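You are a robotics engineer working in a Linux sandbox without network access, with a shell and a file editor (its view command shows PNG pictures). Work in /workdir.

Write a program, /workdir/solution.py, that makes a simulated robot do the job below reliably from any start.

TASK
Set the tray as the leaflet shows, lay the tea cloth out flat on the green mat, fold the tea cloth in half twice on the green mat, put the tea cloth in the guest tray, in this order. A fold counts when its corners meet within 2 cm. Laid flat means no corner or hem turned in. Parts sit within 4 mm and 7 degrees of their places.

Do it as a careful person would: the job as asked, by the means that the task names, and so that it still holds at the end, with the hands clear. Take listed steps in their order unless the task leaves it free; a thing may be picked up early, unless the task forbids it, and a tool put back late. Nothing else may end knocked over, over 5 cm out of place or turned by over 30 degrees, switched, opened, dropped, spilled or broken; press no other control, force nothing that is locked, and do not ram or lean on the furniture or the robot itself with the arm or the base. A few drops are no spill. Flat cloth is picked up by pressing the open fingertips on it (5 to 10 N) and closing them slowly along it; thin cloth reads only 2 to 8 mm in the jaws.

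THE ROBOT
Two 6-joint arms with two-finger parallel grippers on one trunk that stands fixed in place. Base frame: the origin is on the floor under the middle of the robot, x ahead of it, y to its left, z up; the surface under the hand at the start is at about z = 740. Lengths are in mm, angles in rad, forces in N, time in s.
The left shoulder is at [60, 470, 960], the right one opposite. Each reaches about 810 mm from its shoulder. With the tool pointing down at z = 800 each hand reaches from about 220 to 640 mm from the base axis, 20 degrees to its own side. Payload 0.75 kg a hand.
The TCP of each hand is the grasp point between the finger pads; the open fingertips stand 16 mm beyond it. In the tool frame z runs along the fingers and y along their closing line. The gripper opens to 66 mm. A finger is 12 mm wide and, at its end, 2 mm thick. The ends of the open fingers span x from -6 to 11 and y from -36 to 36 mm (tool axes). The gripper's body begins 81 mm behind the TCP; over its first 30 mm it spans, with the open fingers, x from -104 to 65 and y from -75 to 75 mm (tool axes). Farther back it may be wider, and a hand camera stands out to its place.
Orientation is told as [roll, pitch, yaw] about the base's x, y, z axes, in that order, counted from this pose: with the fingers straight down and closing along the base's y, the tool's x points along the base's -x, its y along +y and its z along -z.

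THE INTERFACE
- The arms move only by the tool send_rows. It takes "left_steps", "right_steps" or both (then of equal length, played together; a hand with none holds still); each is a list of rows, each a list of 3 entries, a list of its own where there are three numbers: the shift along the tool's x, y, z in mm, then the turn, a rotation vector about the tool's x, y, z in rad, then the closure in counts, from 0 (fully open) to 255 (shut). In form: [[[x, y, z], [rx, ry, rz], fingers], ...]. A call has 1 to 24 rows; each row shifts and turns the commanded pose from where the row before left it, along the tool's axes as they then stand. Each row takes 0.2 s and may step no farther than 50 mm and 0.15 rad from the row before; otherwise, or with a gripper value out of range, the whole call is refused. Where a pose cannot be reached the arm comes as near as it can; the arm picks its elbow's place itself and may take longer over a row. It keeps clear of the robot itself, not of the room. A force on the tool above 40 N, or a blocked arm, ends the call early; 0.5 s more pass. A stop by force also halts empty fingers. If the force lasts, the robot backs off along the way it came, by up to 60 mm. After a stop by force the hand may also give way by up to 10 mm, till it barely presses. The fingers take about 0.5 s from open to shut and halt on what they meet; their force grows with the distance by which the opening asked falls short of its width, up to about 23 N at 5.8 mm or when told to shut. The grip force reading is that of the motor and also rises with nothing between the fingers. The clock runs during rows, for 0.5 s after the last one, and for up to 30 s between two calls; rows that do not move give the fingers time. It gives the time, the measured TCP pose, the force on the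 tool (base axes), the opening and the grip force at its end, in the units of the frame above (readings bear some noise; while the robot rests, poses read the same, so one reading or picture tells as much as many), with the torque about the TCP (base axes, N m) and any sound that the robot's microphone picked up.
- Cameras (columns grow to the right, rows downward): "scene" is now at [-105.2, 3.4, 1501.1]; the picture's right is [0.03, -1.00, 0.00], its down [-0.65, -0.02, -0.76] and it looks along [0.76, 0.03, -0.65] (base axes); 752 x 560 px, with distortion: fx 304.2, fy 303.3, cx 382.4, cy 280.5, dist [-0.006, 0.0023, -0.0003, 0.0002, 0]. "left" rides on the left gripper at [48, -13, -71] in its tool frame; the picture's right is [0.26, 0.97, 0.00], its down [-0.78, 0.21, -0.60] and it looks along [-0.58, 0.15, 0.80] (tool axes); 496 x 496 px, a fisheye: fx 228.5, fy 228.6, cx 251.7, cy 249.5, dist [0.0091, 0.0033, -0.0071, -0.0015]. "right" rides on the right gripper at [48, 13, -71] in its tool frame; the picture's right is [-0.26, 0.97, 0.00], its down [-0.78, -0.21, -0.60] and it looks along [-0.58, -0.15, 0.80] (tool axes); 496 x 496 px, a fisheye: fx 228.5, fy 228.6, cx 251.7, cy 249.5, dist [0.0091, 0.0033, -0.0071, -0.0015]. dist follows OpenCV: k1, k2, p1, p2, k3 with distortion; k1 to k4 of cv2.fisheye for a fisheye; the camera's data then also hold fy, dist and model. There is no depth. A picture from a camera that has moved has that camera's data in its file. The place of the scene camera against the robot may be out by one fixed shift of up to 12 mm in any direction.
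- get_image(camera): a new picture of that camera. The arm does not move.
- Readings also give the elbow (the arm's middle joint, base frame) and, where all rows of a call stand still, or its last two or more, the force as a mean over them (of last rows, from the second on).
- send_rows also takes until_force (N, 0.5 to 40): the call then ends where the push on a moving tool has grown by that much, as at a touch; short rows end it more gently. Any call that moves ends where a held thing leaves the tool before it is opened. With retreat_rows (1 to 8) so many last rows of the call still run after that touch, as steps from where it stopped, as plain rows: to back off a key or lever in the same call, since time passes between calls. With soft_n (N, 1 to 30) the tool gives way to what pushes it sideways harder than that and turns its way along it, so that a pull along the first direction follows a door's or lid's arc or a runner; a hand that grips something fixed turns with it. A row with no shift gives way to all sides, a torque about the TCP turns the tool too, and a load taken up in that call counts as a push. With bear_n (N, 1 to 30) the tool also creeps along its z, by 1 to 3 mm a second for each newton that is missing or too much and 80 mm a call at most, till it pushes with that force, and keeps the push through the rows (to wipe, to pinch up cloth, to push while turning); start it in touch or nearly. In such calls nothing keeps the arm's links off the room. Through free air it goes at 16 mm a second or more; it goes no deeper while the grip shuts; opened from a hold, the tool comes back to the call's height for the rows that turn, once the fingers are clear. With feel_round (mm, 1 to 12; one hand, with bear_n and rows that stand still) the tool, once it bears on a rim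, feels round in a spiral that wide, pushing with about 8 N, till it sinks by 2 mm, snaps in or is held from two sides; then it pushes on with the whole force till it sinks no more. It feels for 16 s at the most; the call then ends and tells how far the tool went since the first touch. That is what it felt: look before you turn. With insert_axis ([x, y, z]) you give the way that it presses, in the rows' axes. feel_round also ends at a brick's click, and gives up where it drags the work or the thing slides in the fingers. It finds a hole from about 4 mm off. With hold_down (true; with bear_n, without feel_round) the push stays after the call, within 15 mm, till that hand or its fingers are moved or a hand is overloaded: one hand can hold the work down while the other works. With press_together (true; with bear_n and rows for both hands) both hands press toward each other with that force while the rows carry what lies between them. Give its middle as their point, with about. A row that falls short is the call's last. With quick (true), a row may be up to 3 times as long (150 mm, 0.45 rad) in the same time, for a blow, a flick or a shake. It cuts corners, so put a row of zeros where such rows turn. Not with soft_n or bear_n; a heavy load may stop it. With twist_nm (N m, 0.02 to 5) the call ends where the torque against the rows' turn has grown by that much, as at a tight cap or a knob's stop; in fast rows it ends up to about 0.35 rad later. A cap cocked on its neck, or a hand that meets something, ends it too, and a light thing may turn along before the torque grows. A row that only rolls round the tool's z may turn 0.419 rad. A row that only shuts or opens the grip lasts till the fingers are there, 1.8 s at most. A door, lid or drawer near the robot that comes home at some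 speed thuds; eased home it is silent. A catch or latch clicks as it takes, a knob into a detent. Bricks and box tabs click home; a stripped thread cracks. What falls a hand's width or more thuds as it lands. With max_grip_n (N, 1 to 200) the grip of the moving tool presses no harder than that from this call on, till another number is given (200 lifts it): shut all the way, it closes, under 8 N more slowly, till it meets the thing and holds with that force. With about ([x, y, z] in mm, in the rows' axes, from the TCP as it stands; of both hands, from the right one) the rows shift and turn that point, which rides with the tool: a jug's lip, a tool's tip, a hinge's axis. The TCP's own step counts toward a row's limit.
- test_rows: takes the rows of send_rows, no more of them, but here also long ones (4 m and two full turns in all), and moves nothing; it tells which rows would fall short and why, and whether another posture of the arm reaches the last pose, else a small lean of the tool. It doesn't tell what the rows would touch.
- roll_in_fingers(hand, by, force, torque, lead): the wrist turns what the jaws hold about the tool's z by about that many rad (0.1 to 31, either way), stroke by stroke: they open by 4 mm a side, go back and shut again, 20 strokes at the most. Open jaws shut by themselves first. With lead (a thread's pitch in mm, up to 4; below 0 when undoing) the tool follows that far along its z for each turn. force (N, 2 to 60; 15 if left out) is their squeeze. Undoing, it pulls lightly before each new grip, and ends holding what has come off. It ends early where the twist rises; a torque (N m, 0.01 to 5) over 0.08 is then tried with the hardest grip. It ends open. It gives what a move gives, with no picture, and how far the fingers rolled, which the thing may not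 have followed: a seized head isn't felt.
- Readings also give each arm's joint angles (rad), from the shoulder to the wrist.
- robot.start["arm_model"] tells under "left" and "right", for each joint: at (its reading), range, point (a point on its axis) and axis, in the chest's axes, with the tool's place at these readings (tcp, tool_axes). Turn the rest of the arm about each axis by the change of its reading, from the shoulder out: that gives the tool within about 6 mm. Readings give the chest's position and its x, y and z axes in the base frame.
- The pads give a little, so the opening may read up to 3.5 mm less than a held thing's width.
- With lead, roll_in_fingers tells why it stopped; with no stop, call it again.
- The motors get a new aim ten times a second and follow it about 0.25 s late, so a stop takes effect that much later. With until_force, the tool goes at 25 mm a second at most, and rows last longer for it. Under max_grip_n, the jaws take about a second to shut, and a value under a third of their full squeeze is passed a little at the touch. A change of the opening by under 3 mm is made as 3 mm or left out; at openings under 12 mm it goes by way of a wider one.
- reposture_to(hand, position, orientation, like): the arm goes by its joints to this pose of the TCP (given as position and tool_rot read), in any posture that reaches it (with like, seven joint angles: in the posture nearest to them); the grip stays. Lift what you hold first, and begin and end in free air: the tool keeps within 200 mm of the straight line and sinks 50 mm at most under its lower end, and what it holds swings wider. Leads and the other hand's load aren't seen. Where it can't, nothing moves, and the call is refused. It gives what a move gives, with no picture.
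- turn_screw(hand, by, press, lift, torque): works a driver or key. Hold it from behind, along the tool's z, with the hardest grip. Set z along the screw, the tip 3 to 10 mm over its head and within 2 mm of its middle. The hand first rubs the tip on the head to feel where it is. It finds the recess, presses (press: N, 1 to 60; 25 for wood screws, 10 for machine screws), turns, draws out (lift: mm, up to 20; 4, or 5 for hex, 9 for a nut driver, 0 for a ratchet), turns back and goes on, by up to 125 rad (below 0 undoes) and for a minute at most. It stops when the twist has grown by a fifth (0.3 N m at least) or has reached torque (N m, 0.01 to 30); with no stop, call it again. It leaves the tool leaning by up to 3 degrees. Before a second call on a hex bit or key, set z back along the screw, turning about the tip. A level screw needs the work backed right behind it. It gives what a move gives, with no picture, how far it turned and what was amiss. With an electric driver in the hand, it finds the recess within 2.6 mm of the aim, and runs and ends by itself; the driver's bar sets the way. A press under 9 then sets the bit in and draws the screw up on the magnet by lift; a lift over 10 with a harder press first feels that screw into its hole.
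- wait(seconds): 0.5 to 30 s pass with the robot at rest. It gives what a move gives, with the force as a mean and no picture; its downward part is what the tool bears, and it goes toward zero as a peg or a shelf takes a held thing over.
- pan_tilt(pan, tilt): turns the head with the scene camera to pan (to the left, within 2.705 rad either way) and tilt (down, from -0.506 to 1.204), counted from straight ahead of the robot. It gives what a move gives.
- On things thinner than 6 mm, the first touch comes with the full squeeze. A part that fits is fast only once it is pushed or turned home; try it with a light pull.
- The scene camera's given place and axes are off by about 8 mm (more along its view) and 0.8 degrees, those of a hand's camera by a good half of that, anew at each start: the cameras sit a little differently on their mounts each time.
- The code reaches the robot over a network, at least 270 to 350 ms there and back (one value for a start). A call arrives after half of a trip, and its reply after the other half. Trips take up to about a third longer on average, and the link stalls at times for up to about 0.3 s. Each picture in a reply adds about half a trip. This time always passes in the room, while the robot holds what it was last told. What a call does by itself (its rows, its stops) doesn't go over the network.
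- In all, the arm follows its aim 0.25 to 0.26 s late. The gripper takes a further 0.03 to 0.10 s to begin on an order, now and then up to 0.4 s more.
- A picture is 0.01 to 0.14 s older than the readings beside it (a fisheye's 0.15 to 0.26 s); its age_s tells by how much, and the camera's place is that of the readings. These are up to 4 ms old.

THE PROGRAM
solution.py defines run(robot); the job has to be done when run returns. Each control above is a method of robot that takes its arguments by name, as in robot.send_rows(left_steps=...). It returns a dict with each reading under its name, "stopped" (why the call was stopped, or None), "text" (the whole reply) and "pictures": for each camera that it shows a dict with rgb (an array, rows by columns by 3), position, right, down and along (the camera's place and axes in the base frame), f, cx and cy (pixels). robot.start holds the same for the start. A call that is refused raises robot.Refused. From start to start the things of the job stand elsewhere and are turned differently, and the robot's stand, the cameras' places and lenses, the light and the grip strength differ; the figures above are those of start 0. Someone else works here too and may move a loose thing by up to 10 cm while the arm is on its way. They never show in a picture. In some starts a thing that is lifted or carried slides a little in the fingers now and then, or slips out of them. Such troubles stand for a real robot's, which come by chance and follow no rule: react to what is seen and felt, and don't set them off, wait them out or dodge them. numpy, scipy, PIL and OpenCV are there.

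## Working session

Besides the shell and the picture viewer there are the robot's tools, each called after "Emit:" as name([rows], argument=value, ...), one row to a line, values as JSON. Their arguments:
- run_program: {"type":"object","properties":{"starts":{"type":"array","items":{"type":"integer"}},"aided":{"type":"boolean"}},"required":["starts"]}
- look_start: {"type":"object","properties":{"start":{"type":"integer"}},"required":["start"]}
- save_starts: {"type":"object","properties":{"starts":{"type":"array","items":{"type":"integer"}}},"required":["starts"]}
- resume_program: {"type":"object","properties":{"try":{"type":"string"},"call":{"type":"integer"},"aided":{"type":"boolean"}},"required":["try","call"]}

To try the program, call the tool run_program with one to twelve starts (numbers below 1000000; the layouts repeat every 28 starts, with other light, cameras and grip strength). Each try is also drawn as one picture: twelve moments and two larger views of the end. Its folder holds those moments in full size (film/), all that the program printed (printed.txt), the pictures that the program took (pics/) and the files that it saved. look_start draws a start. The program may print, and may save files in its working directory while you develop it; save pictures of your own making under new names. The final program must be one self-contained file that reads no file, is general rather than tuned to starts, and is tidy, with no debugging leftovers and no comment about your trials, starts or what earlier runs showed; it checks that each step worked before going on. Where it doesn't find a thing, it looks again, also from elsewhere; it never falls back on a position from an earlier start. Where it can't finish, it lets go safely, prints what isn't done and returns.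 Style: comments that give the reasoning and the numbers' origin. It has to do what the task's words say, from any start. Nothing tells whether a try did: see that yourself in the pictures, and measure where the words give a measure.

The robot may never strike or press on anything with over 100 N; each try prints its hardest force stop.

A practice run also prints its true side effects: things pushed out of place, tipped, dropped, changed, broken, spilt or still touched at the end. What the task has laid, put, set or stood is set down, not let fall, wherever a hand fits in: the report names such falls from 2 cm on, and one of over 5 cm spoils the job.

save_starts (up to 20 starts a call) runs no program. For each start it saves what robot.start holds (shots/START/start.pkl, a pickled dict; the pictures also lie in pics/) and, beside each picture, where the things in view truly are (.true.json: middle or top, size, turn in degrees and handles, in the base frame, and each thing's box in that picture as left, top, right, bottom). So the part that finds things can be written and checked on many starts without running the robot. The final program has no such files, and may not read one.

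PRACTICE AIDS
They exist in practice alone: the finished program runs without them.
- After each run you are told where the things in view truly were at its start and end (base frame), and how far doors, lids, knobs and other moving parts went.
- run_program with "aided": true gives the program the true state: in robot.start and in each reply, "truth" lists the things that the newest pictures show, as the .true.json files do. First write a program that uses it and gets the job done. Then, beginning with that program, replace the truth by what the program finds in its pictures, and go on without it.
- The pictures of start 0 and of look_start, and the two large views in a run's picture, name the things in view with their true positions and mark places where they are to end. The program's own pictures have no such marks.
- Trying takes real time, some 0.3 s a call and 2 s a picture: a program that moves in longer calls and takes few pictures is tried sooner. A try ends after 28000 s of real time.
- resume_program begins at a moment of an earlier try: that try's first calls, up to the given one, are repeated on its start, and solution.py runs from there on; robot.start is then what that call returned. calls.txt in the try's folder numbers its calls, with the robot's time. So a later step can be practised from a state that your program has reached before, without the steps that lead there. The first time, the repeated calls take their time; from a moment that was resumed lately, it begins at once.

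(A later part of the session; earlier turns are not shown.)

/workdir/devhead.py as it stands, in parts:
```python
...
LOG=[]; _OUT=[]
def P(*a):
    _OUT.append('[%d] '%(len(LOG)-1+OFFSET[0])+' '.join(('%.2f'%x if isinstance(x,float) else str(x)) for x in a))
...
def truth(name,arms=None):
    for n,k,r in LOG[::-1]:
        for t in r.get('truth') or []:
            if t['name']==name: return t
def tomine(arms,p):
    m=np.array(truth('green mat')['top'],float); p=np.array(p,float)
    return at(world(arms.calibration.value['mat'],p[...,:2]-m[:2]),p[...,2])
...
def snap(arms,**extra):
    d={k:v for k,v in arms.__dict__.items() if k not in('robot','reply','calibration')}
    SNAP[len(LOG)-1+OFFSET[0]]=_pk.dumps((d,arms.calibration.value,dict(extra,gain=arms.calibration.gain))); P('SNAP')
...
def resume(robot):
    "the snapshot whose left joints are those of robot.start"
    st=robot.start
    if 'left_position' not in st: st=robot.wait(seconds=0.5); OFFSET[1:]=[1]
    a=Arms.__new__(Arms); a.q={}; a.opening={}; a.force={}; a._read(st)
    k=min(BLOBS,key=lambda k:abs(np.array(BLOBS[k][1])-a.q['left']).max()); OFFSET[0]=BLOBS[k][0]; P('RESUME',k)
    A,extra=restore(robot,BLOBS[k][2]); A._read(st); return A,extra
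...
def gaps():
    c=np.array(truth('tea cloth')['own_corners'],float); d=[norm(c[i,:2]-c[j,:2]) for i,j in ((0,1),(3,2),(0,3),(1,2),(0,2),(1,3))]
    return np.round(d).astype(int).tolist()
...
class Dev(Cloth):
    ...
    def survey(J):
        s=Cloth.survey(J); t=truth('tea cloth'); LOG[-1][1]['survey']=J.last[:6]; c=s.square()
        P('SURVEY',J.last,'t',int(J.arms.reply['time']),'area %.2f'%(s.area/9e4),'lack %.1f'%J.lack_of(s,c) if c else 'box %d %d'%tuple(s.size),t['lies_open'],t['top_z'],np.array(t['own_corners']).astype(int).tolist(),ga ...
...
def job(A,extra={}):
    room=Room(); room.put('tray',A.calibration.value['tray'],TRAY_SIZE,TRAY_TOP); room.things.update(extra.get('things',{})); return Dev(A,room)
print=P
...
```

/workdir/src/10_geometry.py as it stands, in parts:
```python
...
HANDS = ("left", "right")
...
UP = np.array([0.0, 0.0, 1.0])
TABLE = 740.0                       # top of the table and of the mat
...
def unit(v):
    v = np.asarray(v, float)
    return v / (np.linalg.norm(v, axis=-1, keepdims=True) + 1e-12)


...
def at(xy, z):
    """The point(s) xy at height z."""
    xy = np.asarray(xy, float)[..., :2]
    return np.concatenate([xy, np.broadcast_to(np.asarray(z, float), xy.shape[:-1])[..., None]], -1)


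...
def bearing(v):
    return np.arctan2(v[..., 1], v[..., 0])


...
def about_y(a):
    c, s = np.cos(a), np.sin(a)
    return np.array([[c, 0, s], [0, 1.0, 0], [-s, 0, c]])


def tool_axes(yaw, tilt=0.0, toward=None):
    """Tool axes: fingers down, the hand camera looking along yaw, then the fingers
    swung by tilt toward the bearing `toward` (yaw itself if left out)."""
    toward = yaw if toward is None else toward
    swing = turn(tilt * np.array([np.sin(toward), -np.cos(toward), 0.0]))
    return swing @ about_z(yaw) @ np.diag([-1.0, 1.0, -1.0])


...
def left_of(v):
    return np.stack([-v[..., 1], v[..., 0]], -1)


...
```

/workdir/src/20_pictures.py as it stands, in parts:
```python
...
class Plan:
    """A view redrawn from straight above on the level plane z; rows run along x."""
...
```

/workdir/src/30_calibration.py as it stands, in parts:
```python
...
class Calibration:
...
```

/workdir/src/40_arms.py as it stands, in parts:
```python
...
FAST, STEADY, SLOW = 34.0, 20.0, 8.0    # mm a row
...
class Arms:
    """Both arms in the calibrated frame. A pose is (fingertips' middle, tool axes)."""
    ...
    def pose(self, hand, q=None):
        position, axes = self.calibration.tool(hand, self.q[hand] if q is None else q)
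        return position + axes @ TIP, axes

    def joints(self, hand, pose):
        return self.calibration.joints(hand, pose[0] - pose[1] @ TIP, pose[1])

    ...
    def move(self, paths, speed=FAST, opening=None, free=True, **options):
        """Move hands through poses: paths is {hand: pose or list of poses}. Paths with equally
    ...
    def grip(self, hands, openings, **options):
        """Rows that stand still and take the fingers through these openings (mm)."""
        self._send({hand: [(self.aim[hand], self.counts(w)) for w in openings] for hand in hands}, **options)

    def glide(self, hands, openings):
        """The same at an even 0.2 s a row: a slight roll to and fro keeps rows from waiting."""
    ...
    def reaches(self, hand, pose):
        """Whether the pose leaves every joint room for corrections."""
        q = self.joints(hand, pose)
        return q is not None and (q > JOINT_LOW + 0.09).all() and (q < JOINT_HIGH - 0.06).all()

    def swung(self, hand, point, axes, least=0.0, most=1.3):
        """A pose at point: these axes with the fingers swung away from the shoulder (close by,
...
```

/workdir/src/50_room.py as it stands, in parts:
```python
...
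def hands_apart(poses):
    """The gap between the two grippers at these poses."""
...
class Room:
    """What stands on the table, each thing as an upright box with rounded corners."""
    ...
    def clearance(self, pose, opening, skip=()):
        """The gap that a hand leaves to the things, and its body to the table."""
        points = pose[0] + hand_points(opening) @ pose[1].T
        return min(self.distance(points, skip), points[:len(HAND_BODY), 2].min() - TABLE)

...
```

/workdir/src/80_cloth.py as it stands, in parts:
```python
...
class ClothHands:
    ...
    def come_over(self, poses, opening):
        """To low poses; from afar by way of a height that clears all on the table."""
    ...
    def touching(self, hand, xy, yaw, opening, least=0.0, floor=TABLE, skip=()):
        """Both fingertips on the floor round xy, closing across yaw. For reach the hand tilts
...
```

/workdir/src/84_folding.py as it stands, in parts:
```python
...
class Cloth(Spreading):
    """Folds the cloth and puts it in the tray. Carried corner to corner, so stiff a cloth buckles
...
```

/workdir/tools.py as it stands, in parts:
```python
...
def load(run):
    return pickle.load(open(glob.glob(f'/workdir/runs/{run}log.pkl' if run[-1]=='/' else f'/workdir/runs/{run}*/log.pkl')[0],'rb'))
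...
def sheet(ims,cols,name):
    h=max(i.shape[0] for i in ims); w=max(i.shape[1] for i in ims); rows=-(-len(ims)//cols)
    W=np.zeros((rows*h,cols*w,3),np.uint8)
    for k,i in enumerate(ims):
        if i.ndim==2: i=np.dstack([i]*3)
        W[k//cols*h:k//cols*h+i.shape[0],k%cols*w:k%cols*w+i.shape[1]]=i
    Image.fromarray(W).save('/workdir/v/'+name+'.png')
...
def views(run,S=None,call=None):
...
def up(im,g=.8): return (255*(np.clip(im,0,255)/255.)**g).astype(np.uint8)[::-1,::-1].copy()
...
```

```bash
cd /workdir; cat src/20_pictures.py src/30_calibration.py; cat exp/e41.py; cat go.sh mk.py fin.py crop.py lg.py
```

```text
# ---------------------------------------------------------------- pictures

def sample(image, pixels):
    """Image values at any array of (column, row) positions; zero outside."""
    pixels = np.asarray(pixels, np.float32)
    flat = pixels.reshape(-1, 2)
    padded = np.concatenate([flat, np.zeros((-len(flat) % 500 or 500, 2), np.float32)]).reshape(-1, 500, 2)
    values = cv2.remap(image, padded[..., 0], padded[..., 1], cv2.INTER_LINEAR)
    return values.reshape(-1, *image.shape[2:])[:len(flat)].reshape(*pixels.shape[:-1], *image.shape[2:])


class View:
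    """A picture with its lens. position and axes begin as the robot gives them and
    are then replaced by the calibrated ones."""

    def __init__(self, name, shot):
        self.name = name
        self.image = cv2.GaussianBlur(np.asarray(shot["rgb"], np.float32), (0, 0), 0.7)
        self.position = self.given_position = np.array(shot["position"], float)
        axes = np.stack([shot["right"], shot["down"], shot["along"]], 1)
        self.axes = self.given_axes = turn(turn_of(axes))
        self.centre = np.array([shot["cx"], shot["cy"]])
        self.focal = np.array([shot["f"], shot.get("fy", shot["f"])])
        self.fisheye = shot.get("model") == "fisheye"
        self.k = np.array(shot.get("dist", np.zeros(5)), float)
        if name in HANDS:
            shift, mount = MOUNT[name]
            tool = self.axes @ mount.T
            self.joints = inverse(name, self.position - tool @ shift, tool)

    def _stretch(self, t):
        """Radial factor of the lens at angle (fisheye) or tangent t."""
        k, t2 = self.k, t * t
        if self.fisheye:
            return 1 + t2 * (k[0] + t2 * (k[1] + t2 * (k[2] + t2 * k[3])))
        return 1 + t2 * (k[0] + t2 * (k[1] + t2 * k[4]))

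    def project(self, points):
        p = (np.asarray(points, float) - self.position) @ self.axes
        r = norm(p[..., :2]) + 1e-9
        t = np.minimum(np.arctan2(r, p[..., 2]), 1.4)
        t = t if self.fisheye else np.minimum(np.tan(t), 2.5)
        return self.centre + self.focal * p[..., :2] * (t * self._stretch(t) / r)[..., None]

    def rays(self, pixels):
        """Unit rays through pixels, in the camera's axes."""
        p = (np.asarray(pixels, float) - self.centre) / self.focal
        r = norm(p) + 1e-9
        t = r
        for _ in range(5):
            t = r / self._stretch(t)
        t = t if self.fisheye else np.arctan(t)
        return at(p * (np.sin(t) / r)[..., None], np.cos(t))

    def on_plane(self, pixels, z):
        rays = self.rays(pixels) @ self.axes.T
        return self.position + rays * ((z - self.position[2]) / np.minimum(rays[..., 2], -1e-3))[..., None]

    def colours(self, points):
        return sample(self.image, self.project(points))


class Plan:
    """A view redrawn from straight above on the level plane z; rows run along x."""

    def __init__(self, view, centre, size, z, scale):
        self.scale = scale
        self.origin = np.asarray(centre, float)[:2] - np.asarray(size) / 2
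        rows, columns = (np.broadcast_to(size, 2) / scale).astype(int)
        self.grid = self.origin + scale * np.moveaxis(np.mgrid[:rows, :columns], 0, -1)
        self.image = view.colours(at(self.grid, z))

    def blobs(self, mask, least_area):
        """Outlines (mm) of the mask's patches of at least that many mm2, largest first."""
        found = cv2.findContours(mask.astype(np.uint8), cv2.RETR_EXTERNAL, cv2.CHAIN_APPROX_NONE)[0]
        found = [c for c in found if cv2.contourArea(c) * self.scale ** 2 >= least_area]
        found.sort(key=cv2.contourArea, reverse=True)
        return [self.origin + self.scale * c[:, 0, ::-1] for c in found]


def area(outline):
    return cv2.contourArea(np.asarray(outline, np.float32))


def opened(mask, size):
    kernel = cv2.getStructuringElement(cv2.MORPH_ELLIPSE, (size, size))
    return cv2.morphologyEx(mask.astype(np.uint8), cv2.MORPH_OPEN, kernel) > 0


def closed(mask, size):
    kernel = cv2.getStructuringElement(cv2.MORPH_ELLIPSE, (size, size))
    return cv2.morphologyEx(mask.astype(np.uint8), cv2.MORPH_CLOSE, kernel) > 0


# Surfaces are told apart by a = log(G/R) and b = log(B/G), which shadows and exposure
# leave alone. Their usual (a, b): mat (0.17, -0.40), table (-0.11, -0.30), wood (-0.40,
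# -0.70), cloth (0.15, 0.30). The limits lie between these and allow for colour casts.

MAT_COLOUR = np.array([89.0, 106.0, 70.0])      # each camera's gains make the mat look so


def chroma(image):
    logs = np.log(image + 3.0)
    return logs[..., 1] - logs[..., 0], logs[..., 2] - logs[..., 1]


def is_mat(image):
    a, b = chroma(image)
    return (a > 0.06) & (a < 0.3) & (b < -0.22) & (image[..., 1] > 30)


def is_table(image):
    a, b = chroma(image)
    return (a < -0.02) & (a > -0.21) & (b < -0.15) & (b > -0.46) & (image[..., 0] > 70)


def is_wood(image):
    a, b = chroma(image)
    return (a < -0.24) & (b < -0.42) & (image[..., 0] > 45)


def is_blue(image):
    return (chroma(image)[1] > 0.06) & (image[..., 2] > image[..., 0] + 7)


def is_pale(image, limit=-0.25):
    """Less yellow than table, mat and wood: paper, china, the cloth's stripes and sheen."""
    return (chroma(image)[1] > limit) & (image.max(-1) > 45)


def is_bamboo(image):
    a, b = chroma(image)
    return (a < -0.1) & (a > -0.6) & (b < -0.52) & (image[..., 0] > 45)


def is_finger(image):
    return image.max(-1) < 42


def is_lit(image):
    return image.max(-1) > 60


def border(image, inside, outside, gap=4):
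    """Sub-pixel points where one kind of surface gives way to another, with outward normals."""
    found = cv2.findContours(opened(inside(image), 3).astype(np.uint8), cv2.RETR_LIST, cv2.CHAIN_APPROX_NONE)[0]
    found = [c[:, 0].astype(float) for c in found if len(c) > 60]
    if not found:
        return np.zeros((0, 2)), np.zeros((0, 2))
    points = np.concatenate([c[::2] for c in found])
    along = np.concatenate([(np.roll(c, -4, 0) - np.roll(c, 4, 0))[::2] for c in found])
    normals = unit(along[:, ::-1] * [-1, 1])
    steps = np.arange(-gap, gap + 1.01, 0.5)
    cuts = sample(image, points[:, None] + steps[:, None] * normals[:, None])
    clean = inside(cuts[:, :2]).all(1) & outside(cuts[:, -2:]).all(1)
    points, normals, cuts = points[clean], normals[clean], cuts[clean]
    change = cuts[:, -1] - cuts[:, 0]
    share = np.einsum("nsk,nk->ns", cuts - cuts[:, :1], change) / (change ** 2).sum(1)[:, None]
    offsets = steps[-1] - 0.5 * (np.clip(share, 0, 1).sum(1) - 0.5)
    return points + offsets[:, None] * normals, normals


# ------------------------------------------------------------- calibration
# The readings are off by degrees, but in a steady way: each joint has an offset, each
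# arm's foot and each camera a small shift. These are fitted at the start, together with
# the places of mat and tray, so that the edges of mat, tray and fingertips fall where
# the pictures show them. All later work is done in the frame that results.

MAT_SIZE = np.array([380.0, 400.0])
TRAY_SIZE = np.array([300.0, 206.0])
TRAY_TOP = TABLE + 16.0
# A fingertip's outline in the tool frame, with y counted outward from its pad: the
# tip's two corners, a point up its back and one up its pad. Triangulated from hand
# pictures at several openings; the finger on the camera's side comes first.
FINGERTIP = np.array([
    [[8.43, 0.48, 17.97], [-1.24, 0.02, 16.33], [13.38, 12.06, -7.6], [-12.37, 3.21, -11.6]],
    [[8.45, 0.11, 16.77], [-1.44, -0.07, 16.35], [12.49, 14.37, -7.6], [-11.76, 2.85, -11.6]]])
TIP = np.array([3.5, 0.0, 16.5])    # the middle between the fingertips

# What is fitted, and how far (mm, rad) it is expected to lie from the given value.
ARM_SPREAD = np.r_[0.02, 0.02, 0.02, 0.05, 0.05, 0.06,     # joint offsets
                   5, 5, 4, 0.005, 0.005,                  # the foot's shift and lean
                   4, 4, 4, 0.005, 0.005, 0.005]           # the camera on its mount
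SPREAD = {"left": ARM_SPREAD, "right": ARM_SPREAD, "scene": np.r_[9, 9, 9, 0.01, 0.01, 0.01],
          "mat": np.r_[40, 40, 0.1], "tray": np.r_[40, 40, 0.1]}


class Calibration:
    def __init__(self, mat, tray):
        self.guess = {name: np.zeros(len(spread)) for name, spread in SPREAD.items()}
        self.guess.update(mat=np.array(mat, float), tray=np.array(tray, float))
        self.value = {name: guess.copy() for name, guess in self.guess.items()}
        self.sightings = []
        self.gain = {}

    def tool(self, hand, q):
        """True TCP and tool axes at read joint angles."""
        x = self.value[hand]
        position, axes = forward(hand, q + x[:6])[:2]
        lean = turn([x[9], x[10], 0])
        return SHOULDER[hand] + x[6:9] + lean @ (position - SHOULDER[hand]), lean @ axes

    def joints(self, hand, position, axes):
        """The joint readings at which the tool truly has this pose; None if out of reach."""
        x = self.value[hand]
        back = turn([x[9], x[10], 0]).T
        q = inverse(hand, SHOULDER[hand] + back @ (position - SHOULDER[hand] - x[6:9]), back @ axes)
        if q is None or (q - x[:6] < JOINT_LOW).any() or (q - x[:6] > JOINT_HIGH).any():
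            return None
        return q - x[:6]

    def mount(self, hand):
        x = self.value[hand]
        return MOUNT[hand][0] + x[11:14], turn(x[14:17]) @ MOUNT[hand][1]

    def place(self, view):
        """Give a view its true position and axes."""
        if view.name in HANDS:
            view.tcp, view.tool = self.tool(view.name, view.joints)
            shift, axes = self.mount(view.name)
            view.position, view.axes = view.tcp + view.tool @ shift, view.tool @ axes
        else:
            x = self.value["scene"]
            view.position, view.axes = view.given_position + x[:3], turn(x[3:]) @ view.given_axes
        return view

    def _edges(self, kind, view):
        """The model's edges as (from, to), each with its surface on the left as seen."""
        if kind == "fingers":
            lines = []
            for s in (1.0, -1.0):
                near, far, back, pad = (FINGERTIP[int(s == SIDE[view.name])] + [0, view.opening / 2, 0]) * [1, s, 1]
                lines += [np.array(line)[::int(s)] for line in ((back, near), (near, far), (far, pad))]
            return view.tcp + np.array(lines) @ view.tool.T
        corners = rectangle(self.value[kind], MAT_SIZE if kind == "mat" else TRAY_SIZE)
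        lines = at(np.stack([corners, np.roll(corners, -1, 0)], 1), TABLE)
        if kind == "mat":
            return lines[[0, 2, 3]]     # the leaflet may stand on the far edge
        facing = np.cross(lines[:, 1] - lines[:, 0], view.position - lines[:, 0])[:, 2] < 0
        lines[~facing, :, 2] = TRAY_TOP
        return lines

    def balance(self, views):
        """Take one camera's colour cast and exposure from the middle of the mat."""
        points = at(world(self.value["mat"], np.mgrid[-130:130:10, -130:130:10].reshape(2, -1).T), TABLE)
        colours = np.concatenate([view.colours(points) for view in views])
        green = (colours[:, 1] > 50) & (colours[:, 1] > colours[:, 0]) & (colours[:, 1] > colours[:, 2])
        if green.sum() > 100:
            gain = self.gain[views[0].name] = np.float32(MAT_COLOUR / np.median(colours[green], 0))
            for view in views:
                view.image *= gain

    def add(self, view):
        kinds = [("mat", is_mat, is_table, 4), ("tray", is_wood, is_table, 4)]
        if view.name in HANDS:
            kinds.append(("fingers", is_finger, is_lit, 3))
        for kind, inside, outside, gap in kinds:
            pixels, normals = border(view.image, inside, outside, gap)
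            rays = view.rays(pixels)
            self.sightings.append((view, kind, rays, unit(view.rays(pixels + normals) - rays)))

    def _match(self, sighting, gate):
        """The border points within gate (rad) of a model edge that runs their way, and which."""
        view, kind, rays, normals = sighting
        lines = self._edges(kind, self.place(view)) - view.position
        planes = unit(np.cross(lines[:, 0], lines[:, 1]))
        seen = rays @ view.axes.T
        across = np.cross(planes[None], seen[:, None])
        span = lines[:, 1] - lines[:, 0]
        share = -(across * lines[:, 0]).sum(-1) / ((across * span).sum(-1) + 1e-12)
        ahead = ((lines[:, 0] + share[..., None] * span) * seen[:, None]).sum(-1) > 0
        margin = 0.12 if kind == "fingers" else 0.04
        fits = ahead & (abs(share - 0.5) < 0.5 - margin) & (normals @ view.axes.T @ planes.T > 0.85)
        miss = np.where(fits, abs(seen @ planes.T), np.inf)
        good = miss.min(1) < gate
        return view, kind, rays[good], miss.argmin(1)[good]

    def _misses(self, match):
        view, kind, rays, which = match
        lines = self._edges(kind, self.place(view)) - view.position
        return (rays @ view.axes.T * unit(np.cross(lines[:, 0], lines[:, 1]))[which]).sum(1)

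    def solve(self, gates=(0.2, 0.12, 0.06, 0.03, 0.015, 0.008, 0.006, 0.006)):
        """Gauss-Newton with a gate that narrows. Returns the number of points that fit,
        by camera and kind."""
        first = dict(zip(SPREAD, np.cumsum([0] + [len(s) for s in SPREAD.values()])))
        spread = np.concatenate(list(SPREAD.values()))
        for gate in gates:
            # Other wood lies near the tray, so it is matched only once the mat has been.
            matches = [self._match(s, gate) for s in self.sightings if s[1] != "tray" or gate < 0.1]
            matches = [m for m in matches if len(m[3]) > 5]
            for _ in range(2):
                normal = np.eye(len(spread))
                slope = np.concatenate([self.value[n] - self.guess[n] for n in SPREAD]) / spread
                for match in matches:
                    miss = self._misses(match)
                    jacobian = np.zeros((len(miss), len(spread)))
                    for name in (match[0].name, match[1]):
                        for i, step in enumerate(SPREAD.get(name, ())):
                            self.value[name][i] += 1e-3 * step
                            jacobian[:, first[name] + i] = (self._misses(match) - miss) / 1e-3
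                            self.value[name][i] -= 1e-3 * step
                    # Points along one edge share their errors: an edge counts as 10 points at most.
                    counts = np.bincount(match[3])[match[3]]
                    weight = np.minimum(1, 10 / counts) / ((gate / 3) ** 2 + miss ** 2)
                    normal += jacobian.T @ (weight[:, None] * jacobian)
                    slope += jacobian.T @ (weight * miss)
                change = -np.linalg.solve(normal, slope) * spread
                for name in SPREAD:
                    self.value[name] += change[first[name]:first[name] + len(SPREAD[name])]
        fitted = {}
        for view, kind, rays, _ in matches:
            fitted[view.name, kind] = fitted.get((view.name, kind), 0) + len(rays)
        return fitted


def box_of(outline):
    """Place (x, y, yaw within 45 degrees) and size of the smallest rectangle round an outline."""
    centre, size, angle = cv2.minAreaRect(np.asarray(outline, np.float32))
    yaw = wrap(np.radians(angle), np.pi / 2)
    swapped = abs(wrap(np.radians(angle) - yaw, np.pi)) > 1
    return np.r_[centre, yaw], np.array(size[::-1] if swapped else size)


def find_mat_and_tray(scene):
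    """Rough places of mat and tray in a scene picture; None for what is not there."""
    plan = Plan(scene, (500, 0), (700, 1500), TABLE, 3.0)
    mat = tray = None
    for outline in plan.blobs(opened(is_mat(plan.image), 5), 0.5 * MAT_SIZE.prod())[:1]:
        mat, size = box_of(outline)
        mat[:2] = world(mat, (MAT_SIZE - size) / 2)     # measured from the near right corner
    least = 0.25
    for outline in plan.blobs(opened(is_wood(plan.image), 5), 0.6 * TRAY_SIZE.prod()):
        place, size = box_of(outline)
        if size[1] > size[0]:
            place[2], size = wrap(place[2] + np.pi / 2, np.pi), size[::-1]
        misfit = abs(np.log(size / TRAY_SIZE)).max()
        if misfit < least:
            tray, least = place, misfit
    return mat, tray

def tc(A,tag,pics=()):
    A.look('scene'); LOG[-1][1]['survey']=tag; t=truth('tea cloth'); C=tomine(A,t['own_corners'])
    P(tag,A.pose(H)[0].round(),A.opening[H],C.round().astype(int).tolist(),gaps(),t['top_z'])
    for h in pics: A.look(h)
    return C
H='left'
def ulay(A,J,axes,L,held,foot,x,yf):
    "L: length below the fingertips"
    def go(pts,v=12): A.move({H:[A.swung(H,np.array(p,float),axes) for p in pts]},v)
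    p=A.pose(H)[0]; top=TABLE+L+25
    go([(p[0],p[1]-d*L,TABLE+z*L) for d,z in((.06,.18),(.2,.41),(.48,.69),(.8,.93))]+[(p[0],p[1]-.9*L,top)],16)
    go([(x,yf+BRUSH,top)],16); A.grip([H],[0]*5); C=tc(A,'hang',['right']); off=C[held].mean(0)-A.pose(H)[0]
    a=LAYING[:5]; go([(x,yf+BRUSH-k*L-BRUSH*min(1,i/2.5),TABLE+z*L) for i,(k,z) in enumerate(a) if z*L>HZ]+[(x,yf-np.interp(-HZ/L,-a[:,1],a[:,0])*L,TABLE+HZ)]); C=tc(A,'foot',['right'])
    f=C[foot].mean(0); p=A.pose(H)[0]
    for k in (0,1):
        end=np.array([f[0]-GX,f[1]-GY]); cy=f[1]-150
        arc=[(p[0]+(end[0]-p[0])*s,cy+(end[1]-cy)*np.sin(t),TABLE+14+(HZ-14)*np.cos(t)) for s,t in zip((.2,.4,.6,.8,.9,1),np.linspace(0,np.pi/2,6))]
        go(arc[:4] if k==0 else arc[4:],10); C=tc(A,'arc%d'%k,['right']); f=C[foot].mean(0)
@harness
def run(robot):
    A,x=resume(robot); J=job(A,x); s=J.survey(); C=tc(A,'start'); held=np.argsort(-C[:,1])[:2]; foot=np.argsort(-C[:,1])[2:]
    c=C[held]; xy=np.array([c[:,0].mean()-GX,c[:,1].min()-36]); pose=J.touching(H,xy,0.,58.)
    J.pinch({H:pose},58.); tc(A,'pinched',[H])
    A.move({'right':(np.array([480.,-170,900]),tool_axes(2.0,.35))},opening=66)
    ulay(A,J,pose[1],236.,held,foot,380.,130.)
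    A.grip([H],[24.]); J.back_off([H]); tc(A,'free',HANDS); J.survey()
#!/bin/bash
# go.sh exp.py 'PARAMS' snaps...
f=$1; p=$2; shift 2; (echo "$p"; cat $f) > /tmp/cur.py; python3 mk.py /tmp/cur.py "$@"
"mk.py exp.py [run_dir:call ...]: dev build; snapshots are keyed by the robot's time and left position"
import sys,pickle,base64,glob; from dev import build
s=build()+open('devhead.py').read(); B={}
for a in sys.argv[2:]:
    d,c=a.split(':'); c=int(c); sn=pickle.load(open(f'runs/{d}/snap.pkl','rb'))
    B[a]=(c,pickle.loads(sn[c])[0]['q']['left'].tolist(),base64.b64encode(sn[c]))
s+='BLOBS=%r\n'%B
s+=open(sys.argv[1]).read(); compile(s,'s','exec'); open('solution.py','w').write(s)
"fin.py tag,tag run...: plan views (scene) at surveys with true corners"
import sys; from tools import *
tags=sys.argv[1].split(','); ims=[]; size=int(sys.argv[2])
for run in sys.argv[3:]:
  for d in sorted(glob.glob(f'runs/{run}*')):
    for i,(n,k,x) in enumerate(load(d[5:]+'/')):
        if n=='get_image' and k.get('survey') in tags:
            t=[t for t in x['truth'] if t['name']=='tea cloth'][0]; c=x['pictures']['scene']; m=np.array(t['centre'],float); m[2]=742; s=size/300
            im=plane(c,m,[0,-s,0],[-s,0,0],300,300); im=(255*(im/255.)**.6).astype(np.uint8).copy()
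            for L,p in zip('ABCD',t['own_corners']): cv2.putText(im,L,(int(150-(p[1]-m[1])/s)-4,int(150-(p[0]-m[0])/s)+4),0,.4,(255,0,0),1)
            cv2.putText(im,d[5:8]+d[14:]+':%d '%i+k['survey'],(5,15),0,.45,(255,255,0),1); ims.append(im)
sheet(ims,min(6,len(ims)),'a')
"crop.py tags run...: scene crops and hand crops at st() tags"
import sys; from tools import *
tags=sys.argv[1].split(','); ims=[]
for run in sys.argv[2:]:
  for d in sorted(glob.glob(f'runs/{run}*')):
    L=load(d[5:]+'/'); tag=None
    for i,(n,k,x) in enumerate(L):
        if n!='get_image': tag=None; continue
        tag=k.get('survey',tag); cam=k['camera']; im=x['pictures'][cam]['rgb']
        if cam=='scene' and tag in tags:
            m=[t for t in x['truth'] if t['name']=='tea cloth'][0]['centre']; u,v=project(x['pictures'][cam],m).astype(int); im=cv2.resize(im[max(v-70,0):v+70,u-70:u+70],(280,280),interpolation=cv2.INTER_CUBIC)
        elif cam!='scene' and str(tag)+'*' in tags: im=im[0:280,110:390]
        else: continue
        im=(255*(im/255.)**.65).astype(np.uint8).copy(); cv2.putText(im,d[5:8]+cam[0]+' '+tag,(5,20),0,.5,(255,255,0),1); ims.append(im)
sheet(ims,max(1,min(6,len(ims)//max(1,len(sys.argv)-2))),'a')
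import sys,glob,re
for a in sys.argv[1:]:
  for d in sorted(glob.glob(f'runs/{a}*')):
    print('==',d[5:])
    for l in open(d+'/out.txt'):
        if re.search('SNAP|RESUME|SURVEY in|flat tips',l): continue
        print(l.rstrip().replace(', ',',').replace('tips ','')[:190])
```

```bash
cd /workdir; python3 lg.py 057_start22 | head -40; python3 -c "import mujoco" ; cat tools.py; cat t10.py; cat dev.py
```

```text
== 057_start22
[124] > first_fold
[124] fold {'l': [435.0,162.0],'r': [445.0,-98.0]} crease [306.  30.] turn -0.04 way [-1.  0.]
[124] aim off [-3.8,2.3]
[128] press ('l','x -0.7 y 2.0 z 2.0 roll 0.3 tilt 0 F 7 up 3') ('r','x -4.4 y -1.2 z 1.9 roll -0.4 tilt 0 F 7 up -2')
[131] pinched [2.6,2.4]
[139] SURVEY first_fold t 338 area 0.48 box 156 306 0.52 756.00 [[443,-126,742],[446,-119,747],[444,172,742],[439,172,741]] [8,5,298,291,298,291]
[139] > second_fold
[139] fold {'l': [434.0,23.0],'r': [326.0,30.0]} crease [383. -13.] turn 0.06 way [-0. -1.]
[146] press ('l','x -1.2 y 0.5 z 3.0 roll -0.3 tilt 2 F 8 up 4') ('r','x -3.3 y 3.6 z 1.9 roll 0.3 tilt 34 F 6 up -4')
[149] pinched [2.2,1.8]
[159] SURVEY second_fold t 388 area 0.29 box 172 174 0.31 781.00 [[384,118,741],[458,86,741],[457,114,741],[352,127,741]] [81,106,33,28,73,114]
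[159] real 251.88
import numpy as np, cv2, pickle, glob, json
from PIL import Image
def load(run):
    return pickle.load(open(glob.glob(f'/workdir/runs/{run}log.pkl' if run[-1]=='/' else f'/workdir/runs/{run}*/log.pkl')[0],'rb'))
def project(c,P):
    P=np.asarray(P,float)-c['position']
    x,y,z=P@c['right'],P@c['down'],P@c['along']; k=c['dist']
    if c['model']=='fisheye':
        r=np.hypot(x,y)+1e-9; t=np.arctan2(r,z); t2=t*t
        s=t*(1+t2*(k[0]+t2*(k[1]+t2*(k[2]+t2*k[3]))))/r; u,v=x*s,y*s
    else:
        a,b=x/z,y/z; r2=a*a+b*b; s=1+r2*(k[0]+r2*(k[1]+r2*k[4]))
        u=a*s+2*k[2]*a*b+k[3]*(r2+2*a*a); v=b*s+k[2]*(r2+2*b*b)+2*k[3]*a*b
    return np.stack([c['cx']+c['f']*u,c['cy']+c['fy']*v],-1)
def plane(c,o,ex,ey,w,h,interp=cv2.INTER_CUBIC):
    i,j=np.meshgrid(np.arange(w)-w/2,np.arange(h)-h/2)
    uv=project(c,np.array(o)+i[...,None]*np.array(ex)+j[...,None]*np.array(ey)).astype(np.float32)
    return cv2.remap(c['rgb'],uv[...,0],uv[...,1],interp)
def lookat(c,P,span=100,n=400):
    d=np.array(P)-c['position']; d/=np.linalg.norm(d); ex=np.cross(d,[0,0,1.]); ex/=np.linalg.norm(ex); ey=np.cross(d,ex)
    return plane(c,P,ex*span/n,ey*span/n,n,n)
def sheet(ims,cols,name):
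    h=max(i.shape[0] for i in ims); w=max(i.shape[1] for i in ims); rows=-(-len(ims)//cols)
    W=np.zeros((rows*h,cols*w,3),np.uint8)
    for k,i in enumerate(ims):
        if i.ndim==2: i=np.dstack([i]*3)
        W[k//cols*h:k//cols*h+i.shape[0],k%cols*w:k%cols*w+i.shape[1]]=i
    Image.fromarray(W).save('/workdir/v/'+name+'.png')
def pics(run,cams=None,first=0,cols=4,name='a',scale=1.0,gamma=1.0):
    L=load(run); ims=[]; idx=[]
    for i,(n,k,r) in enumerate(L):
        if i>=first and n=='get_image' and (cams is None or k['camera'] in cams):
            im=r['pictures'][k['camera']]['rgb']
            if k['camera']=='scene': im=im[32:528,128:624]
            im=(255*(im/255.)**gamma).astype(np.uint8)
            im=cv2.resize(im,None,fx=scale,fy=scale,interpolation=cv2.INTER_AREA); cv2.putText(im,str(i),(5,20),0,.6,(255,255,0),2); ims.append(im); idx.append(i)
    sheet(ims,cols,name); return idx
def views(run,S=None,call=None):
    "calibrated Views of a run: {index:View}, calibration"
    import dev
    S=S or dev.ns(); d=glob.glob(f'/workdir/runs/{run}'+'*'*(run[-1]!='/'))[0]; sn=pickle.load(open(d+'/snap.pkl','rb'))
    v=pickle.loads(sn[call or max(sn)])[1]; c=S.Calibration(v['mat'],v['tray']); c.value=v; out={}; op={'left':66,'right':66}
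    for i,(n,k,r) in enumerate(load(run)):
        for h in op: op[h]=r.get(h+'_grip_width',op[h])
        if n=='get_image':
            w=S.View(k['camera'],r['pictures'][k['camera']]); w.opening=op.get(k['camera']); w.truth={t['name']:t for t in r.get('truth') or []}; out[i]=c.place(w)
    gain=pickle.loads(sn[call or max(sn)])[2].get('gain')
    if gain:
        for w in out.values(): w.image*=gain[w.name]
    else:
        for n in ('scene','left','right'):
            vs=[w for w in out.values() if w.name==n]
            if vs: c.balance(vs)
    return out,c,S
def up(im,g=.8): return (255*(np.clip(im,0,255)/255.)**g).astype(np.uint8)[::-1,::-1].copy()
def plans(run,size=160,scale=.4,cols=4,z=742,first=0,marks=True,cams=('left','right')):
    V,c,S=views(run); L=load(run); ims=[]; C=None
    for i,v in V.items():
        t=v.truth
        if 'green mat' in t: m=t['green mat']['top'][:2]
        if i<first or 'centre' not in L[i][1]: continue
        sz=L[i][1].get('size',size); sc=scale*sz/size
        p=S.Plan(v,L[i][1]['centre'],sz,z,sc); im=up(p.image,.7); n=im.shape[0]-1
        if marks and 'tea cloth' in t:
            C=np.array(t['tea cloth']['own_corners']); C[:,:2]=S.world(c.value['mat'],C[:,:2]-m)
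            for k,q in enumerate(C):
                w=v.on_plane(v.project(q),z); r,cc=(w[:2]-p.origin)/sc; cv2.circle(im,(int(n-cc),int(n-r)),4,[(255,0,0),(255,255,0),(0,255,255),(255,0,255)][k],1)
        cv2.putText(im,str(i),(5,20),0,.6,(255,255,0),2); ims.append(im)
    sheet(ims,cols,'a')
def sides(run,cols=6,first=0,span=130,n=300):
    V,c,S=views(run); L=load(run); ims=[]
    for i,v in V.items():
        if i<first or 'point' not in L[i][1]: continue
        Pp=np.array(L[i][1]['point'],float); d=S.unit(Pp-v.position); ex=S.unit(np.cross(d,[0,0,1.])); ey=np.cross(d,ex)
        g=(np.mgrid[:n,:n]-n/2)*span/n
        im=up(v.colours(Pp+g[1][...,None]*ex+g[0][...,None]*ey),.6)[::-1,::-1].copy()
        cv2.putText(im,str(i)+' '+L[i][1].get('tag',''),(5,20),0,.5,(255,255,0),1); ims.append(im)
    sheet(ims,cols,'a')
def shot(s,S):
    "balanced scene View of a saved start, its truth, mat, tray"
    st=pickle.load(open(f'/workdir/shots/{s}/start.pkl','rb')); v=S.View('scene',st['pictures']['scene'])
    T=json.load(open(glob.glob(f'/workdir/shots/{s}/pics/*scene.true.json')[0])); T=T if isinstance(T,list) else T['things']
    t={x['name']:x for x in T}; m=np.r_[t['green mat']['top'][:2],0.]; c=S.Calibration(m,m-[5,330,0]); c.balance([v]); return v,t,c
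import sys,time,pickle,glob; from tools import *; import dev
S=dev.ns(); np.set_printoptions(precision=1,suppress=True,linewidth=200)
for a in sys.argv[1:]:
    run,call=a.split(':'); call=int(call); V,c,_=views(run,S,call); sn=pickle.loads(pickle.load(open(glob.glob(f'runs/{run}'+'*'*(run[-1]!='/'))[0]+'/snap.pkl','rb'))[call])
    A=S.Arms.__new__(S.Arms); A.__dict__.update(sn[0]); A.calibration=c
    room=S.Room(); room.things.update(sn[2]['things']); J=S.Cloth(A,room)
    v=V[max(i for i in V if i<=call and V[i].name=='scene')]; sh=S.Shape.seen(v,J.mat[:2],(560,1300))
    J.fold=lambda poses,cr,t,w:print(a,'mat',J.mat,{h:p[0] for h,p in poses.items()},cr,t,w)
    t=time.time(); J.first_fold(sh); print(time.time()-t)
import sys,glob,pickle,numpy as np
def build(mods=None):
    fs=sorted(glob.glob('/workdir/src/*.py'))
    return ''.join(open(f).read() for f in fs if mods is None or int(f.split('/')[-1][:2])<=mods)
def ns(mods=None):
    import types
    m=types.ModuleType('sol'); sys.modules['sol']=m; exec(compile(build(mods),'sol','exec'),m.__dict__); return m
```

```bash
cd /workdir
ls runs/057_start22* runs/057_start22*/film | head -40; python3 - <<'E'
from tools import *
import glob
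L=load('057_start22/')
for i,(n,k,x) in enumerate(L):
    if n=='get_image': print(i,k)
E
```

```text
runs/057_start22:
calls.txt
film
film.png
log.pkl
out.txt
pics
printed.txt
snap.pkl
solution.py

runs/057_start22/film:
00_290s.png
01_291s.png
02_292s.png
03_292s.png
04_313s.png
05_331s.png
06_339s.png
07_357s.png
08_377s.png
09_377s.png
10_389s.png
11_389s.png
2 {'camera': 'scene', 'survey': 'in'}
17 {'camera': 'scene', 'survey': 'first_'}
37 {'camera': 'scene', 'survey': 'second'}
```

```bash
cd /workdir; python3 -m pip list 2>/dev/null | head -40; python3 - <<'E'
from tools import *
V,c,S=views('057_start22',None,139)
v=V[17]; p=S.Plan(v,(370,20),(260,400),742,.5); sheet([up(p.image,.7)],1,'a')
E
```

```text
(no output)
```

View /workdir/v/a.png

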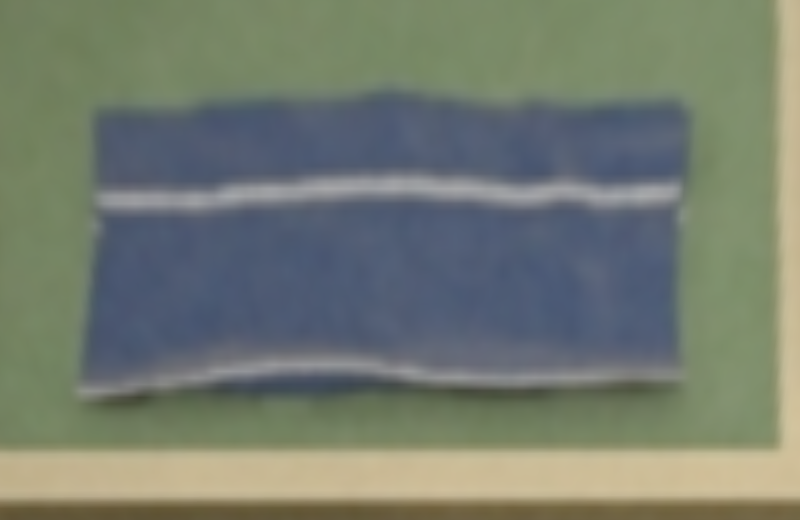

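```bash
cd /workdir; cat > exp/e42.py <<'E'
def tc(A,tag,pics=()):
    A.look('scene'); LOG[-1][1]['survey']=tag; t=truth('tea cloth'); C=tomine(A,t['own_corners'])
    P(tag,[A.pose(h)[0].round().astype(int).tolist() for h in HANDS],[A.opening[h] for h in HANDS],C.round().astype(int).tolist(),gaps()[:4],t['top_z'])
    for h in pics: A.look(h)
    return C
def scoop_axes(yaw,tilt):
    "fingers swung toward yaw, closing in that plane; camera on the right of yaw... "
    return tool_axes(yaw-np.pi/2,tilt,yaw)
def scoop_pose(xy,z,yaw,tilt,w):
    R=scoop_axes(yaw,tilt); up=R[:,1]*np.sign(R[2,1]); return at(xy,z)+up*w/2,R
@harness
def run(robot):
    A,x=resume(robot); J=job(A,x); s=J.survey(); C=tc(A,'start')
    held=np.argsort(C[:,1])[:2]; foot=np.argsort(C[:,1])[2:]
    O=C[held].mean(0)[:2]; u=unit(C[foot].mean(0)[:2]-O); v=-left_of(u)
    P1=O-140*v+17*u
    pl=J.touching('left',P1,bearing(-u),40.); pl=(pl[0]+3*UP,pl[1]); P('P1',P1,np.degrees(np.arccos(-pl[1][2,2])))
    J.come_over({'left':(pl[0]+35*UP,pl[1])},40.); A.move({'left':pl},SLOW); tc(A,'onflange',['left'])
    A.grip(['left'],[0,0]); tc(A,'gripped',['left'])
    look=scoop_pose(O-70*v-45*u,TABLE+12,bearing(u),TILT,W)
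    J.come_over({'right':look},W); tc(A,'ready',['right'])
    for z,a in ((25,4),(50,12),(LIFT,25)):
        A.move({'left':A.swung('left',pl[0]+z*UP+at(a*v,0),pl[1])},SLOW); tc(A,'lift%d'%z,['right'])
    snap(A,things=J.room.things,O=O,u=u,held=held,foot=foot)
    A.move({'right':[scoop_pose(O-D*v-d*u,TABLE+2,bearing(u),TILT,W) for d in (25,-8)]},SLOW); tc(A,'under',HANDS)
    snap(A,things=J.room.things,O=O,u=u,held=held,foot=foot)
    A.glide(['right'],np.linspace(W,14,5)[1:]); A.grip(['right'],[0,0]); tc(A,'shut',HANDS)
    snap(A,things=J.room.things,O=O,u=u,held=held,foot=foot)
E
cat > t11.py <<'E'
import sys,pickle,glob; from tools import *; import dev
S=dev.ns(); np.set_printoptions(precision=1,suppress=True,linewidth=200); globals().update(S.__dict__)
def setup(run,call):
    sn=pickle.loads(pickle.load(open(glob.glob(f'runs/{run}'+'*'*(run[-1]!='/'))[0]+'/snap.pkl','rb'))[call])
    A=S.Arms.__new__(S.Arms); A.__dict__.update(sn[0]); c=S.Calibration(sn[1]['mat'],sn[1]['tray']); c.value=sn[1]; A.calibration=c
    room=S.Room(); room.things.update(sn[2]['things']); return A,S.Cloth(A,room)
def scoop_pose(xy,z,yaw,tilt,w):
    R=tool_axes(yaw-np.pi/2,tilt,yaw); up=R[:,1]*np.sign(R[2,1]); return at(xy,z)+up*w/2,R
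E
python3 - <<'E'
exec(open('t11.py').read())
A,J=setup('057_start22',139); O=np.array([444.,-123]); u=np.array([0,1.]); v=np.array([1.,0])
pl=J.touching('left',O-140*v+17*u,bearing(-u),40.); print(pl,A.joints('left',pl))
for D in (40,60,80):
  for z in (0,70):
    p=scoop_pose(O-D*v+8*u,742,np.pi/2,.73,45); l=A.swung('left',pl[0]+[25*z/70,0,z],pl[1]); print(D,z,A.joints('right',p),hands_apart([l,p]),J.room.clearance(p,45))
E
```

```text
(array([ 304. , -110.6,  742.2]), array([[-0. ,  1. ,  0. ],
       [ 1. ,  0. , -0.3],
       [-0.3,  0. , -1. ]])) [-1.1  1.1  0.8 -0.2  1.   0.5]
40 0 [ 0.6  0.7  1.8  1.3  0.6 -0.5] -3.5000000000000036 9.642144281060496
40 70 [ 0.6  0.7  1.8  1.3  0.6 -0.5] -5.321333106381289 9.642144281060496
60 0 [ 0.6  0.6  1.9  1.4  0.6 -0.6] -15.499999999999979 9.642144281060496
60 70 [ 0.6  0.6  1.9  1.4  0.6 -0.6] -17.507180500953496 9.642144281060496
80 0 [ 0.6  0.6  2.   1.5  0.6 -0.6] -23.088101881395033 9.642144281060496
80 70 [ 0.6  0.6  2.   1.5  0.6 -0.6] -17.507180500953496 9.642144281060496
```

```bash
cd /workdir; python3 - <<'E'
exec(open('t11.py').read())
A,J=setup('057_start22',139); O=np.array([444.,-123]); u=np.array([0,1.]); v=np.array([1.,0])
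for t in (.3,.45,.6,.75):
  pl=J.touching('left',O-140*v+17*u,bearing(-u),40.,t); print(t,A.joints('left',pl))
  for D in (40,60,80,100):
    p=scoop_pose(O-D*v+8*u,742,np.pi/2,.73,45); print('  ',D,[round(hands_apart([A.swung('left',pl[0]+[25*z/70,0,z],pl[1]),p])) for z in (0,40,70)])
E
```

```text
0.3 [-1.1  1.1  0.8 -0.2  1.   0.5]
   40 [-4, -18, -5]
   60 [-15, -22, -17]
   80 [-22, -22, -17]
   100 [-28, -22, -17]
0.45 [-1.1  1.   1.1 -0.3  0.7  0.7]
   40 [-1, -10, -5]
   60 [-6, -10, -10]
   80 [-6, -10, -10]
   100 [-17, -10, -10]
0.6 [-1.1  0.9  1.3 -0.6  0.5  0.9]
   40 [8, 1, -3]
   60 [-1, 1, -3]
   80 [-1, 1, -3]
   100 [-12, 1, -3]
0.75 [-1.1  0.9  1.4 -1.1  0.4  1.5]
   40 [12, 10, 3]
   60 [9, 10, 3]
   80 [7, 10, 3]
   100 [6, 10, 3]
```

```bash
cd /workdir; python3 - <<'E'
exec(open('t11.py').read())
A,J=setup('057_start22',139); O=np.array([444.,-123]); u=np.array([0,1.]); v=np.array([1.,0])
for flip in (0,1):
 for t in (.3,.45,.6):
  for l in (0,.25,.5):
   R=about_y(-l)@tool_axes(-np.pi/2+flip*np.pi,t,-np.pi/2); P=np.array([304,-106,745.]); q=A.joints('left',(P,R))
   if q is None: continue
   out=[]
   for sy in (0,.35):
    for D in (45,75):
     p=scoop_pose(O-D*v+8*u,742,np.pi/2+sy,.73,45); out.append(min(round(hands_apart([(P+[25*z/70,0,z],R),p])) for z in (50,70)) if A.reaches('right',p) else None)
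   print(flip,t,l,q,round(J.room.clearance((P,R),40)),out)
E
```

```text
0 0.3 0 [-1.1  1.   0.9 -0.2  0.9  0.5] 55 [-10, -12, -9, -16]
0 0.3 0.25 [-1.2  1.   1.1  0.1  0.7  0.3] 26 [1, -12, 5, -10]
0 0.3 0.5 [-1.3  1.   1.2  0.6  0.7 -0.1] 2 [13, -7, 18, -5]
0 0.45 0 [-1.1  1.   1.1 -0.3  0.7  0.7] 42 [-5, -5, -2, -9]
0 0.45 0.25 [-1.2  0.9  1.3  0.1  0.5  0.4] 26 [7, -8, 5, -7]
0 0.45 0.5 [-1.3  0.9  1.3  0.7  0.4 -0.2] 2 [15, -5, 19, 0]
0 0.6 0 [-1.1  0.9  1.3 -0.6  0.5  1. ] 29 [0, 0, 4, -4]
0 0.6 0.25 [-1.2  0.9  1.4 -0.2  0.2  0.6] 21 [9, -3, 6, -3]
0 0.6 0.5 [-1.2  0.9  1.5  1.2  0.2 -0.7] 4 [15, -1, 19, 4]
1 0.3 0 [-1.1  1.   0.9 -0.2  0.9 -2.6] 57 [-7, -8, -4, -11]
1 0.3 0.25 [-1.2  1.   1.1  0.1  0.7 -2.8] 27 [6, -6, 4, -5]
1 0.45 0 [-1.1  0.9  1.2 -0.4  0.7 -2.4] 53 [-2, -7, 2, -6]
1 0.45 0.25 [-1.2  0.9  1.3  0.1  0.5 -2.8] 28 [8, -2, 6, -1]
1 0.45 0.5 [-1.3  0.9  1.4  0.8  0.4  2.9] 5 [15, -2, 18, 2]
1 0.6 0 [-1.1  0.9  1.3 -0.7  0.5 -2.1] 29 [5, -3, 10, 1]
1 0.6 0.25 [-1.1  0.9  1.4 -0.2  0.2 -2.5] 21 [9, 3, 11, 4]
```

```bash
cd /workdir; python3 - <<'E'
exec(open('t11.py').read())
A,J=setup('057_start22',139); O=np.array([444.,-123]); u=np.array([0,1.]); v=np.array([1.,0])
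for ins in (17,40,60):
 for t in (.3,.45):
  for l in (0,.3,.5):
   R=about_y(-l)@tool_axes(-np.pi/2,t,-np.pi/2); P=np.array([304,-123+ins,745.]); q=A.joints('left',(P,R))
   if q is None: continue
   out=[]
   for sy in (0,.35):
    for D in (45,60,75):
     p=scoop_pose(O-D*v+8*u,742,np.pi/2+sy,.73,45); out.append(min(round(hands_apart([(P+[15*z/70,0,z],R),p])) for z in (70,)) if A.reaches('right',p) else None)
   print(ins,t,l,q,round(J.room.clearance((P+[15,0,70],R),40)),out)
E
```

```text
17 0.3 0 [-1.1  1.   0.9 -0.2  0.9  0.5] 72 [0, -12, -12, -1, -9, -13]
17 0.3 0.3 [-1.2  1.   1.1  0.2  0.7  0.2] 46 [14, 5, -8, 18, 4, -9]
17 0.3 0.5 [-1.3  1.   1.2  0.6  0.7 -0.1] 30 [14, 14, 1, 27, 14, 1]
17 0.45 0 [-1.1  1.   1.1 -0.3  0.7  0.7] 72 [0, -5, -5, 1, -3, -7]
17 0.45 0.3 [-1.2  0.9  1.3  0.2  0.5  0.3] 46 [15, 6, -8, 17, 2, -4]
17 0.45 0.5 [-1.3  0.9  1.3  0.7  0.4 -0.2] 29 [15, 15, 3, 29, 14, 2]
40 0.3 0 [-1.1  1.   1.1 -0.2  0.9  0.6] 72 [5, 5, 5, 12, 7, 3]
40 0.3 0.3 [-1.2  0.9  1.2  0.2  0.6  0.2] 46 [22, 8, 4, 22, 14, 9]
40 0.3 0.5 [-1.3  0.9  1.3  0.7  0.6 -0.1] 30 [34, 20, 8, 32, 20, 14]
40 0.45 0 [-1.1  0.9  1.3 -0.4  0.6  0.7] 72 [13, 13, 13, 20, 15, 10]
40 0.45 0.3 [-1.2  0.8  1.4  0.2  0.4  0.3] 46 [25, 13, 11, 27, 20, 15]
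40 0.45 0.5 [-1.2  0.8  1.5  0.9  0.4 -0.3] 29 [35, 22, 13, 35, 25, 19]
60 0.3 0 [-1.1  0.9  1.2 -0.2  0.8  0.6] 72 [24, 24, 24, 30, 25, 20]
60 0.3 0.3 [-1.2  0.8  1.4  0.3  0.6  0.2] 46 [33, 25, 24, 38, 33, 28]
60 0.3 0.5 [-1.3  0.8  1.4  0.7  0.5 -0.2] 30 [42, 31, 25, 45, 37, 32]
60 0.45 0 [-1.1  0.8  1.4 -0.4  0.6  0.8] 72 [32, 32, 32, 38, 33, 28]
60 0.45 0.3 [-1.2  0.8  1.5  0.2  0.3  0.3] 46 [38, 31, 31, 44, 39, 34]
60 0.45 0.5 [-1.2  0.8  1.6  1.   0.3 -0.4] 29 [45, 35, 31, 49, 42, 37]
```

```bash
cd /workdir; sed -i 's/P1=O-140\*v+17\*u/P1=O-141*v+INS*u/; s/pl=J.touching(.left.,P1,bearing(-u),40.); pl=(pl\[0\]+3\*UP,pl\[1\])/pl=J.touching("left",P1,bearing(-u),40.,.4); pl=(pl[0]+1*UP,pl[1])/; s/((25,4),(50,12),(LIFT,25))/((40,8),(LIFT,20))/; s/O-70\*v-45\*u/O-D*v-40*u/' exp/e42.py; ./go.sh exp/e42.py 'TILT=.73;W=45.;D=65;LIFT=75;INS=45' 057_start22:139
```

```text
(no output)
```

Emit:
resume_program(try="057_start22", call=139, aided=true)

```text
start 22: the program ran to its end; ended at 377 s after 29 calls; force stops 0; side effects: gt cloth is still touched; picture: runs/067_start22/film.png
truly, at the start (base frame, mm): drip bowl middle [605.0, 271.0, 755.0], turned -81.0 degrees; tea mug middle [740.0, 322.0, 777.0], turned 99.0 degrees; tea infuser middle [618.0, 445.0, 764.0], turned -53.0 degrees; mug lid middle [527.0, 377.0, 754.0], turned 92.0 degrees; tea cloth middle [361.0, 362.0, 760.0], its own corners [[282.0, 439.0, 750.0], [296.0, 270.0, 749.0], [430.0, 276.0, 745.0], [437.0, 454.0, 745.0]], 32% lying open; green mat top [465.0, 30.0, 740.0], turned -90.0 degrees; tray top [413.0, -300.0, 746.0], turned -90.0 degrees; bamboo basket middle [363.0, 362.0, 755.0], turned -88.0 degrees
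truly, at the end (base frame, mm): drip bowl middle [605.0, 271.0, 755.0], turned -81.0 degrees; tea mug middle [740.0, 322.0, 777.0], turned 99.0 degrees; tea infuser middle [618.0, 445.0, 764.0], turned -53.0 degrees; mug lid middle [527.0, 377.0, 754.0], turned 92.0 degrees; tea cloth middle [364.0, 16.0, 759.0], its own corners [[409.0, -121.0, 761.0], [418.0, -112.0, 770.0], [431.0, 156.0, 742.0], [426.0, 156.0, 741.0]], 42% lying open; green mat top [465.0, 30.0, 740.0], turned -90.0 degrees; tray top [413.0, -300.0, 746.0], turned -90.0 degrees; guest tray middle [460.0, -300.0, 748.0], turned 180.0 degrees
```

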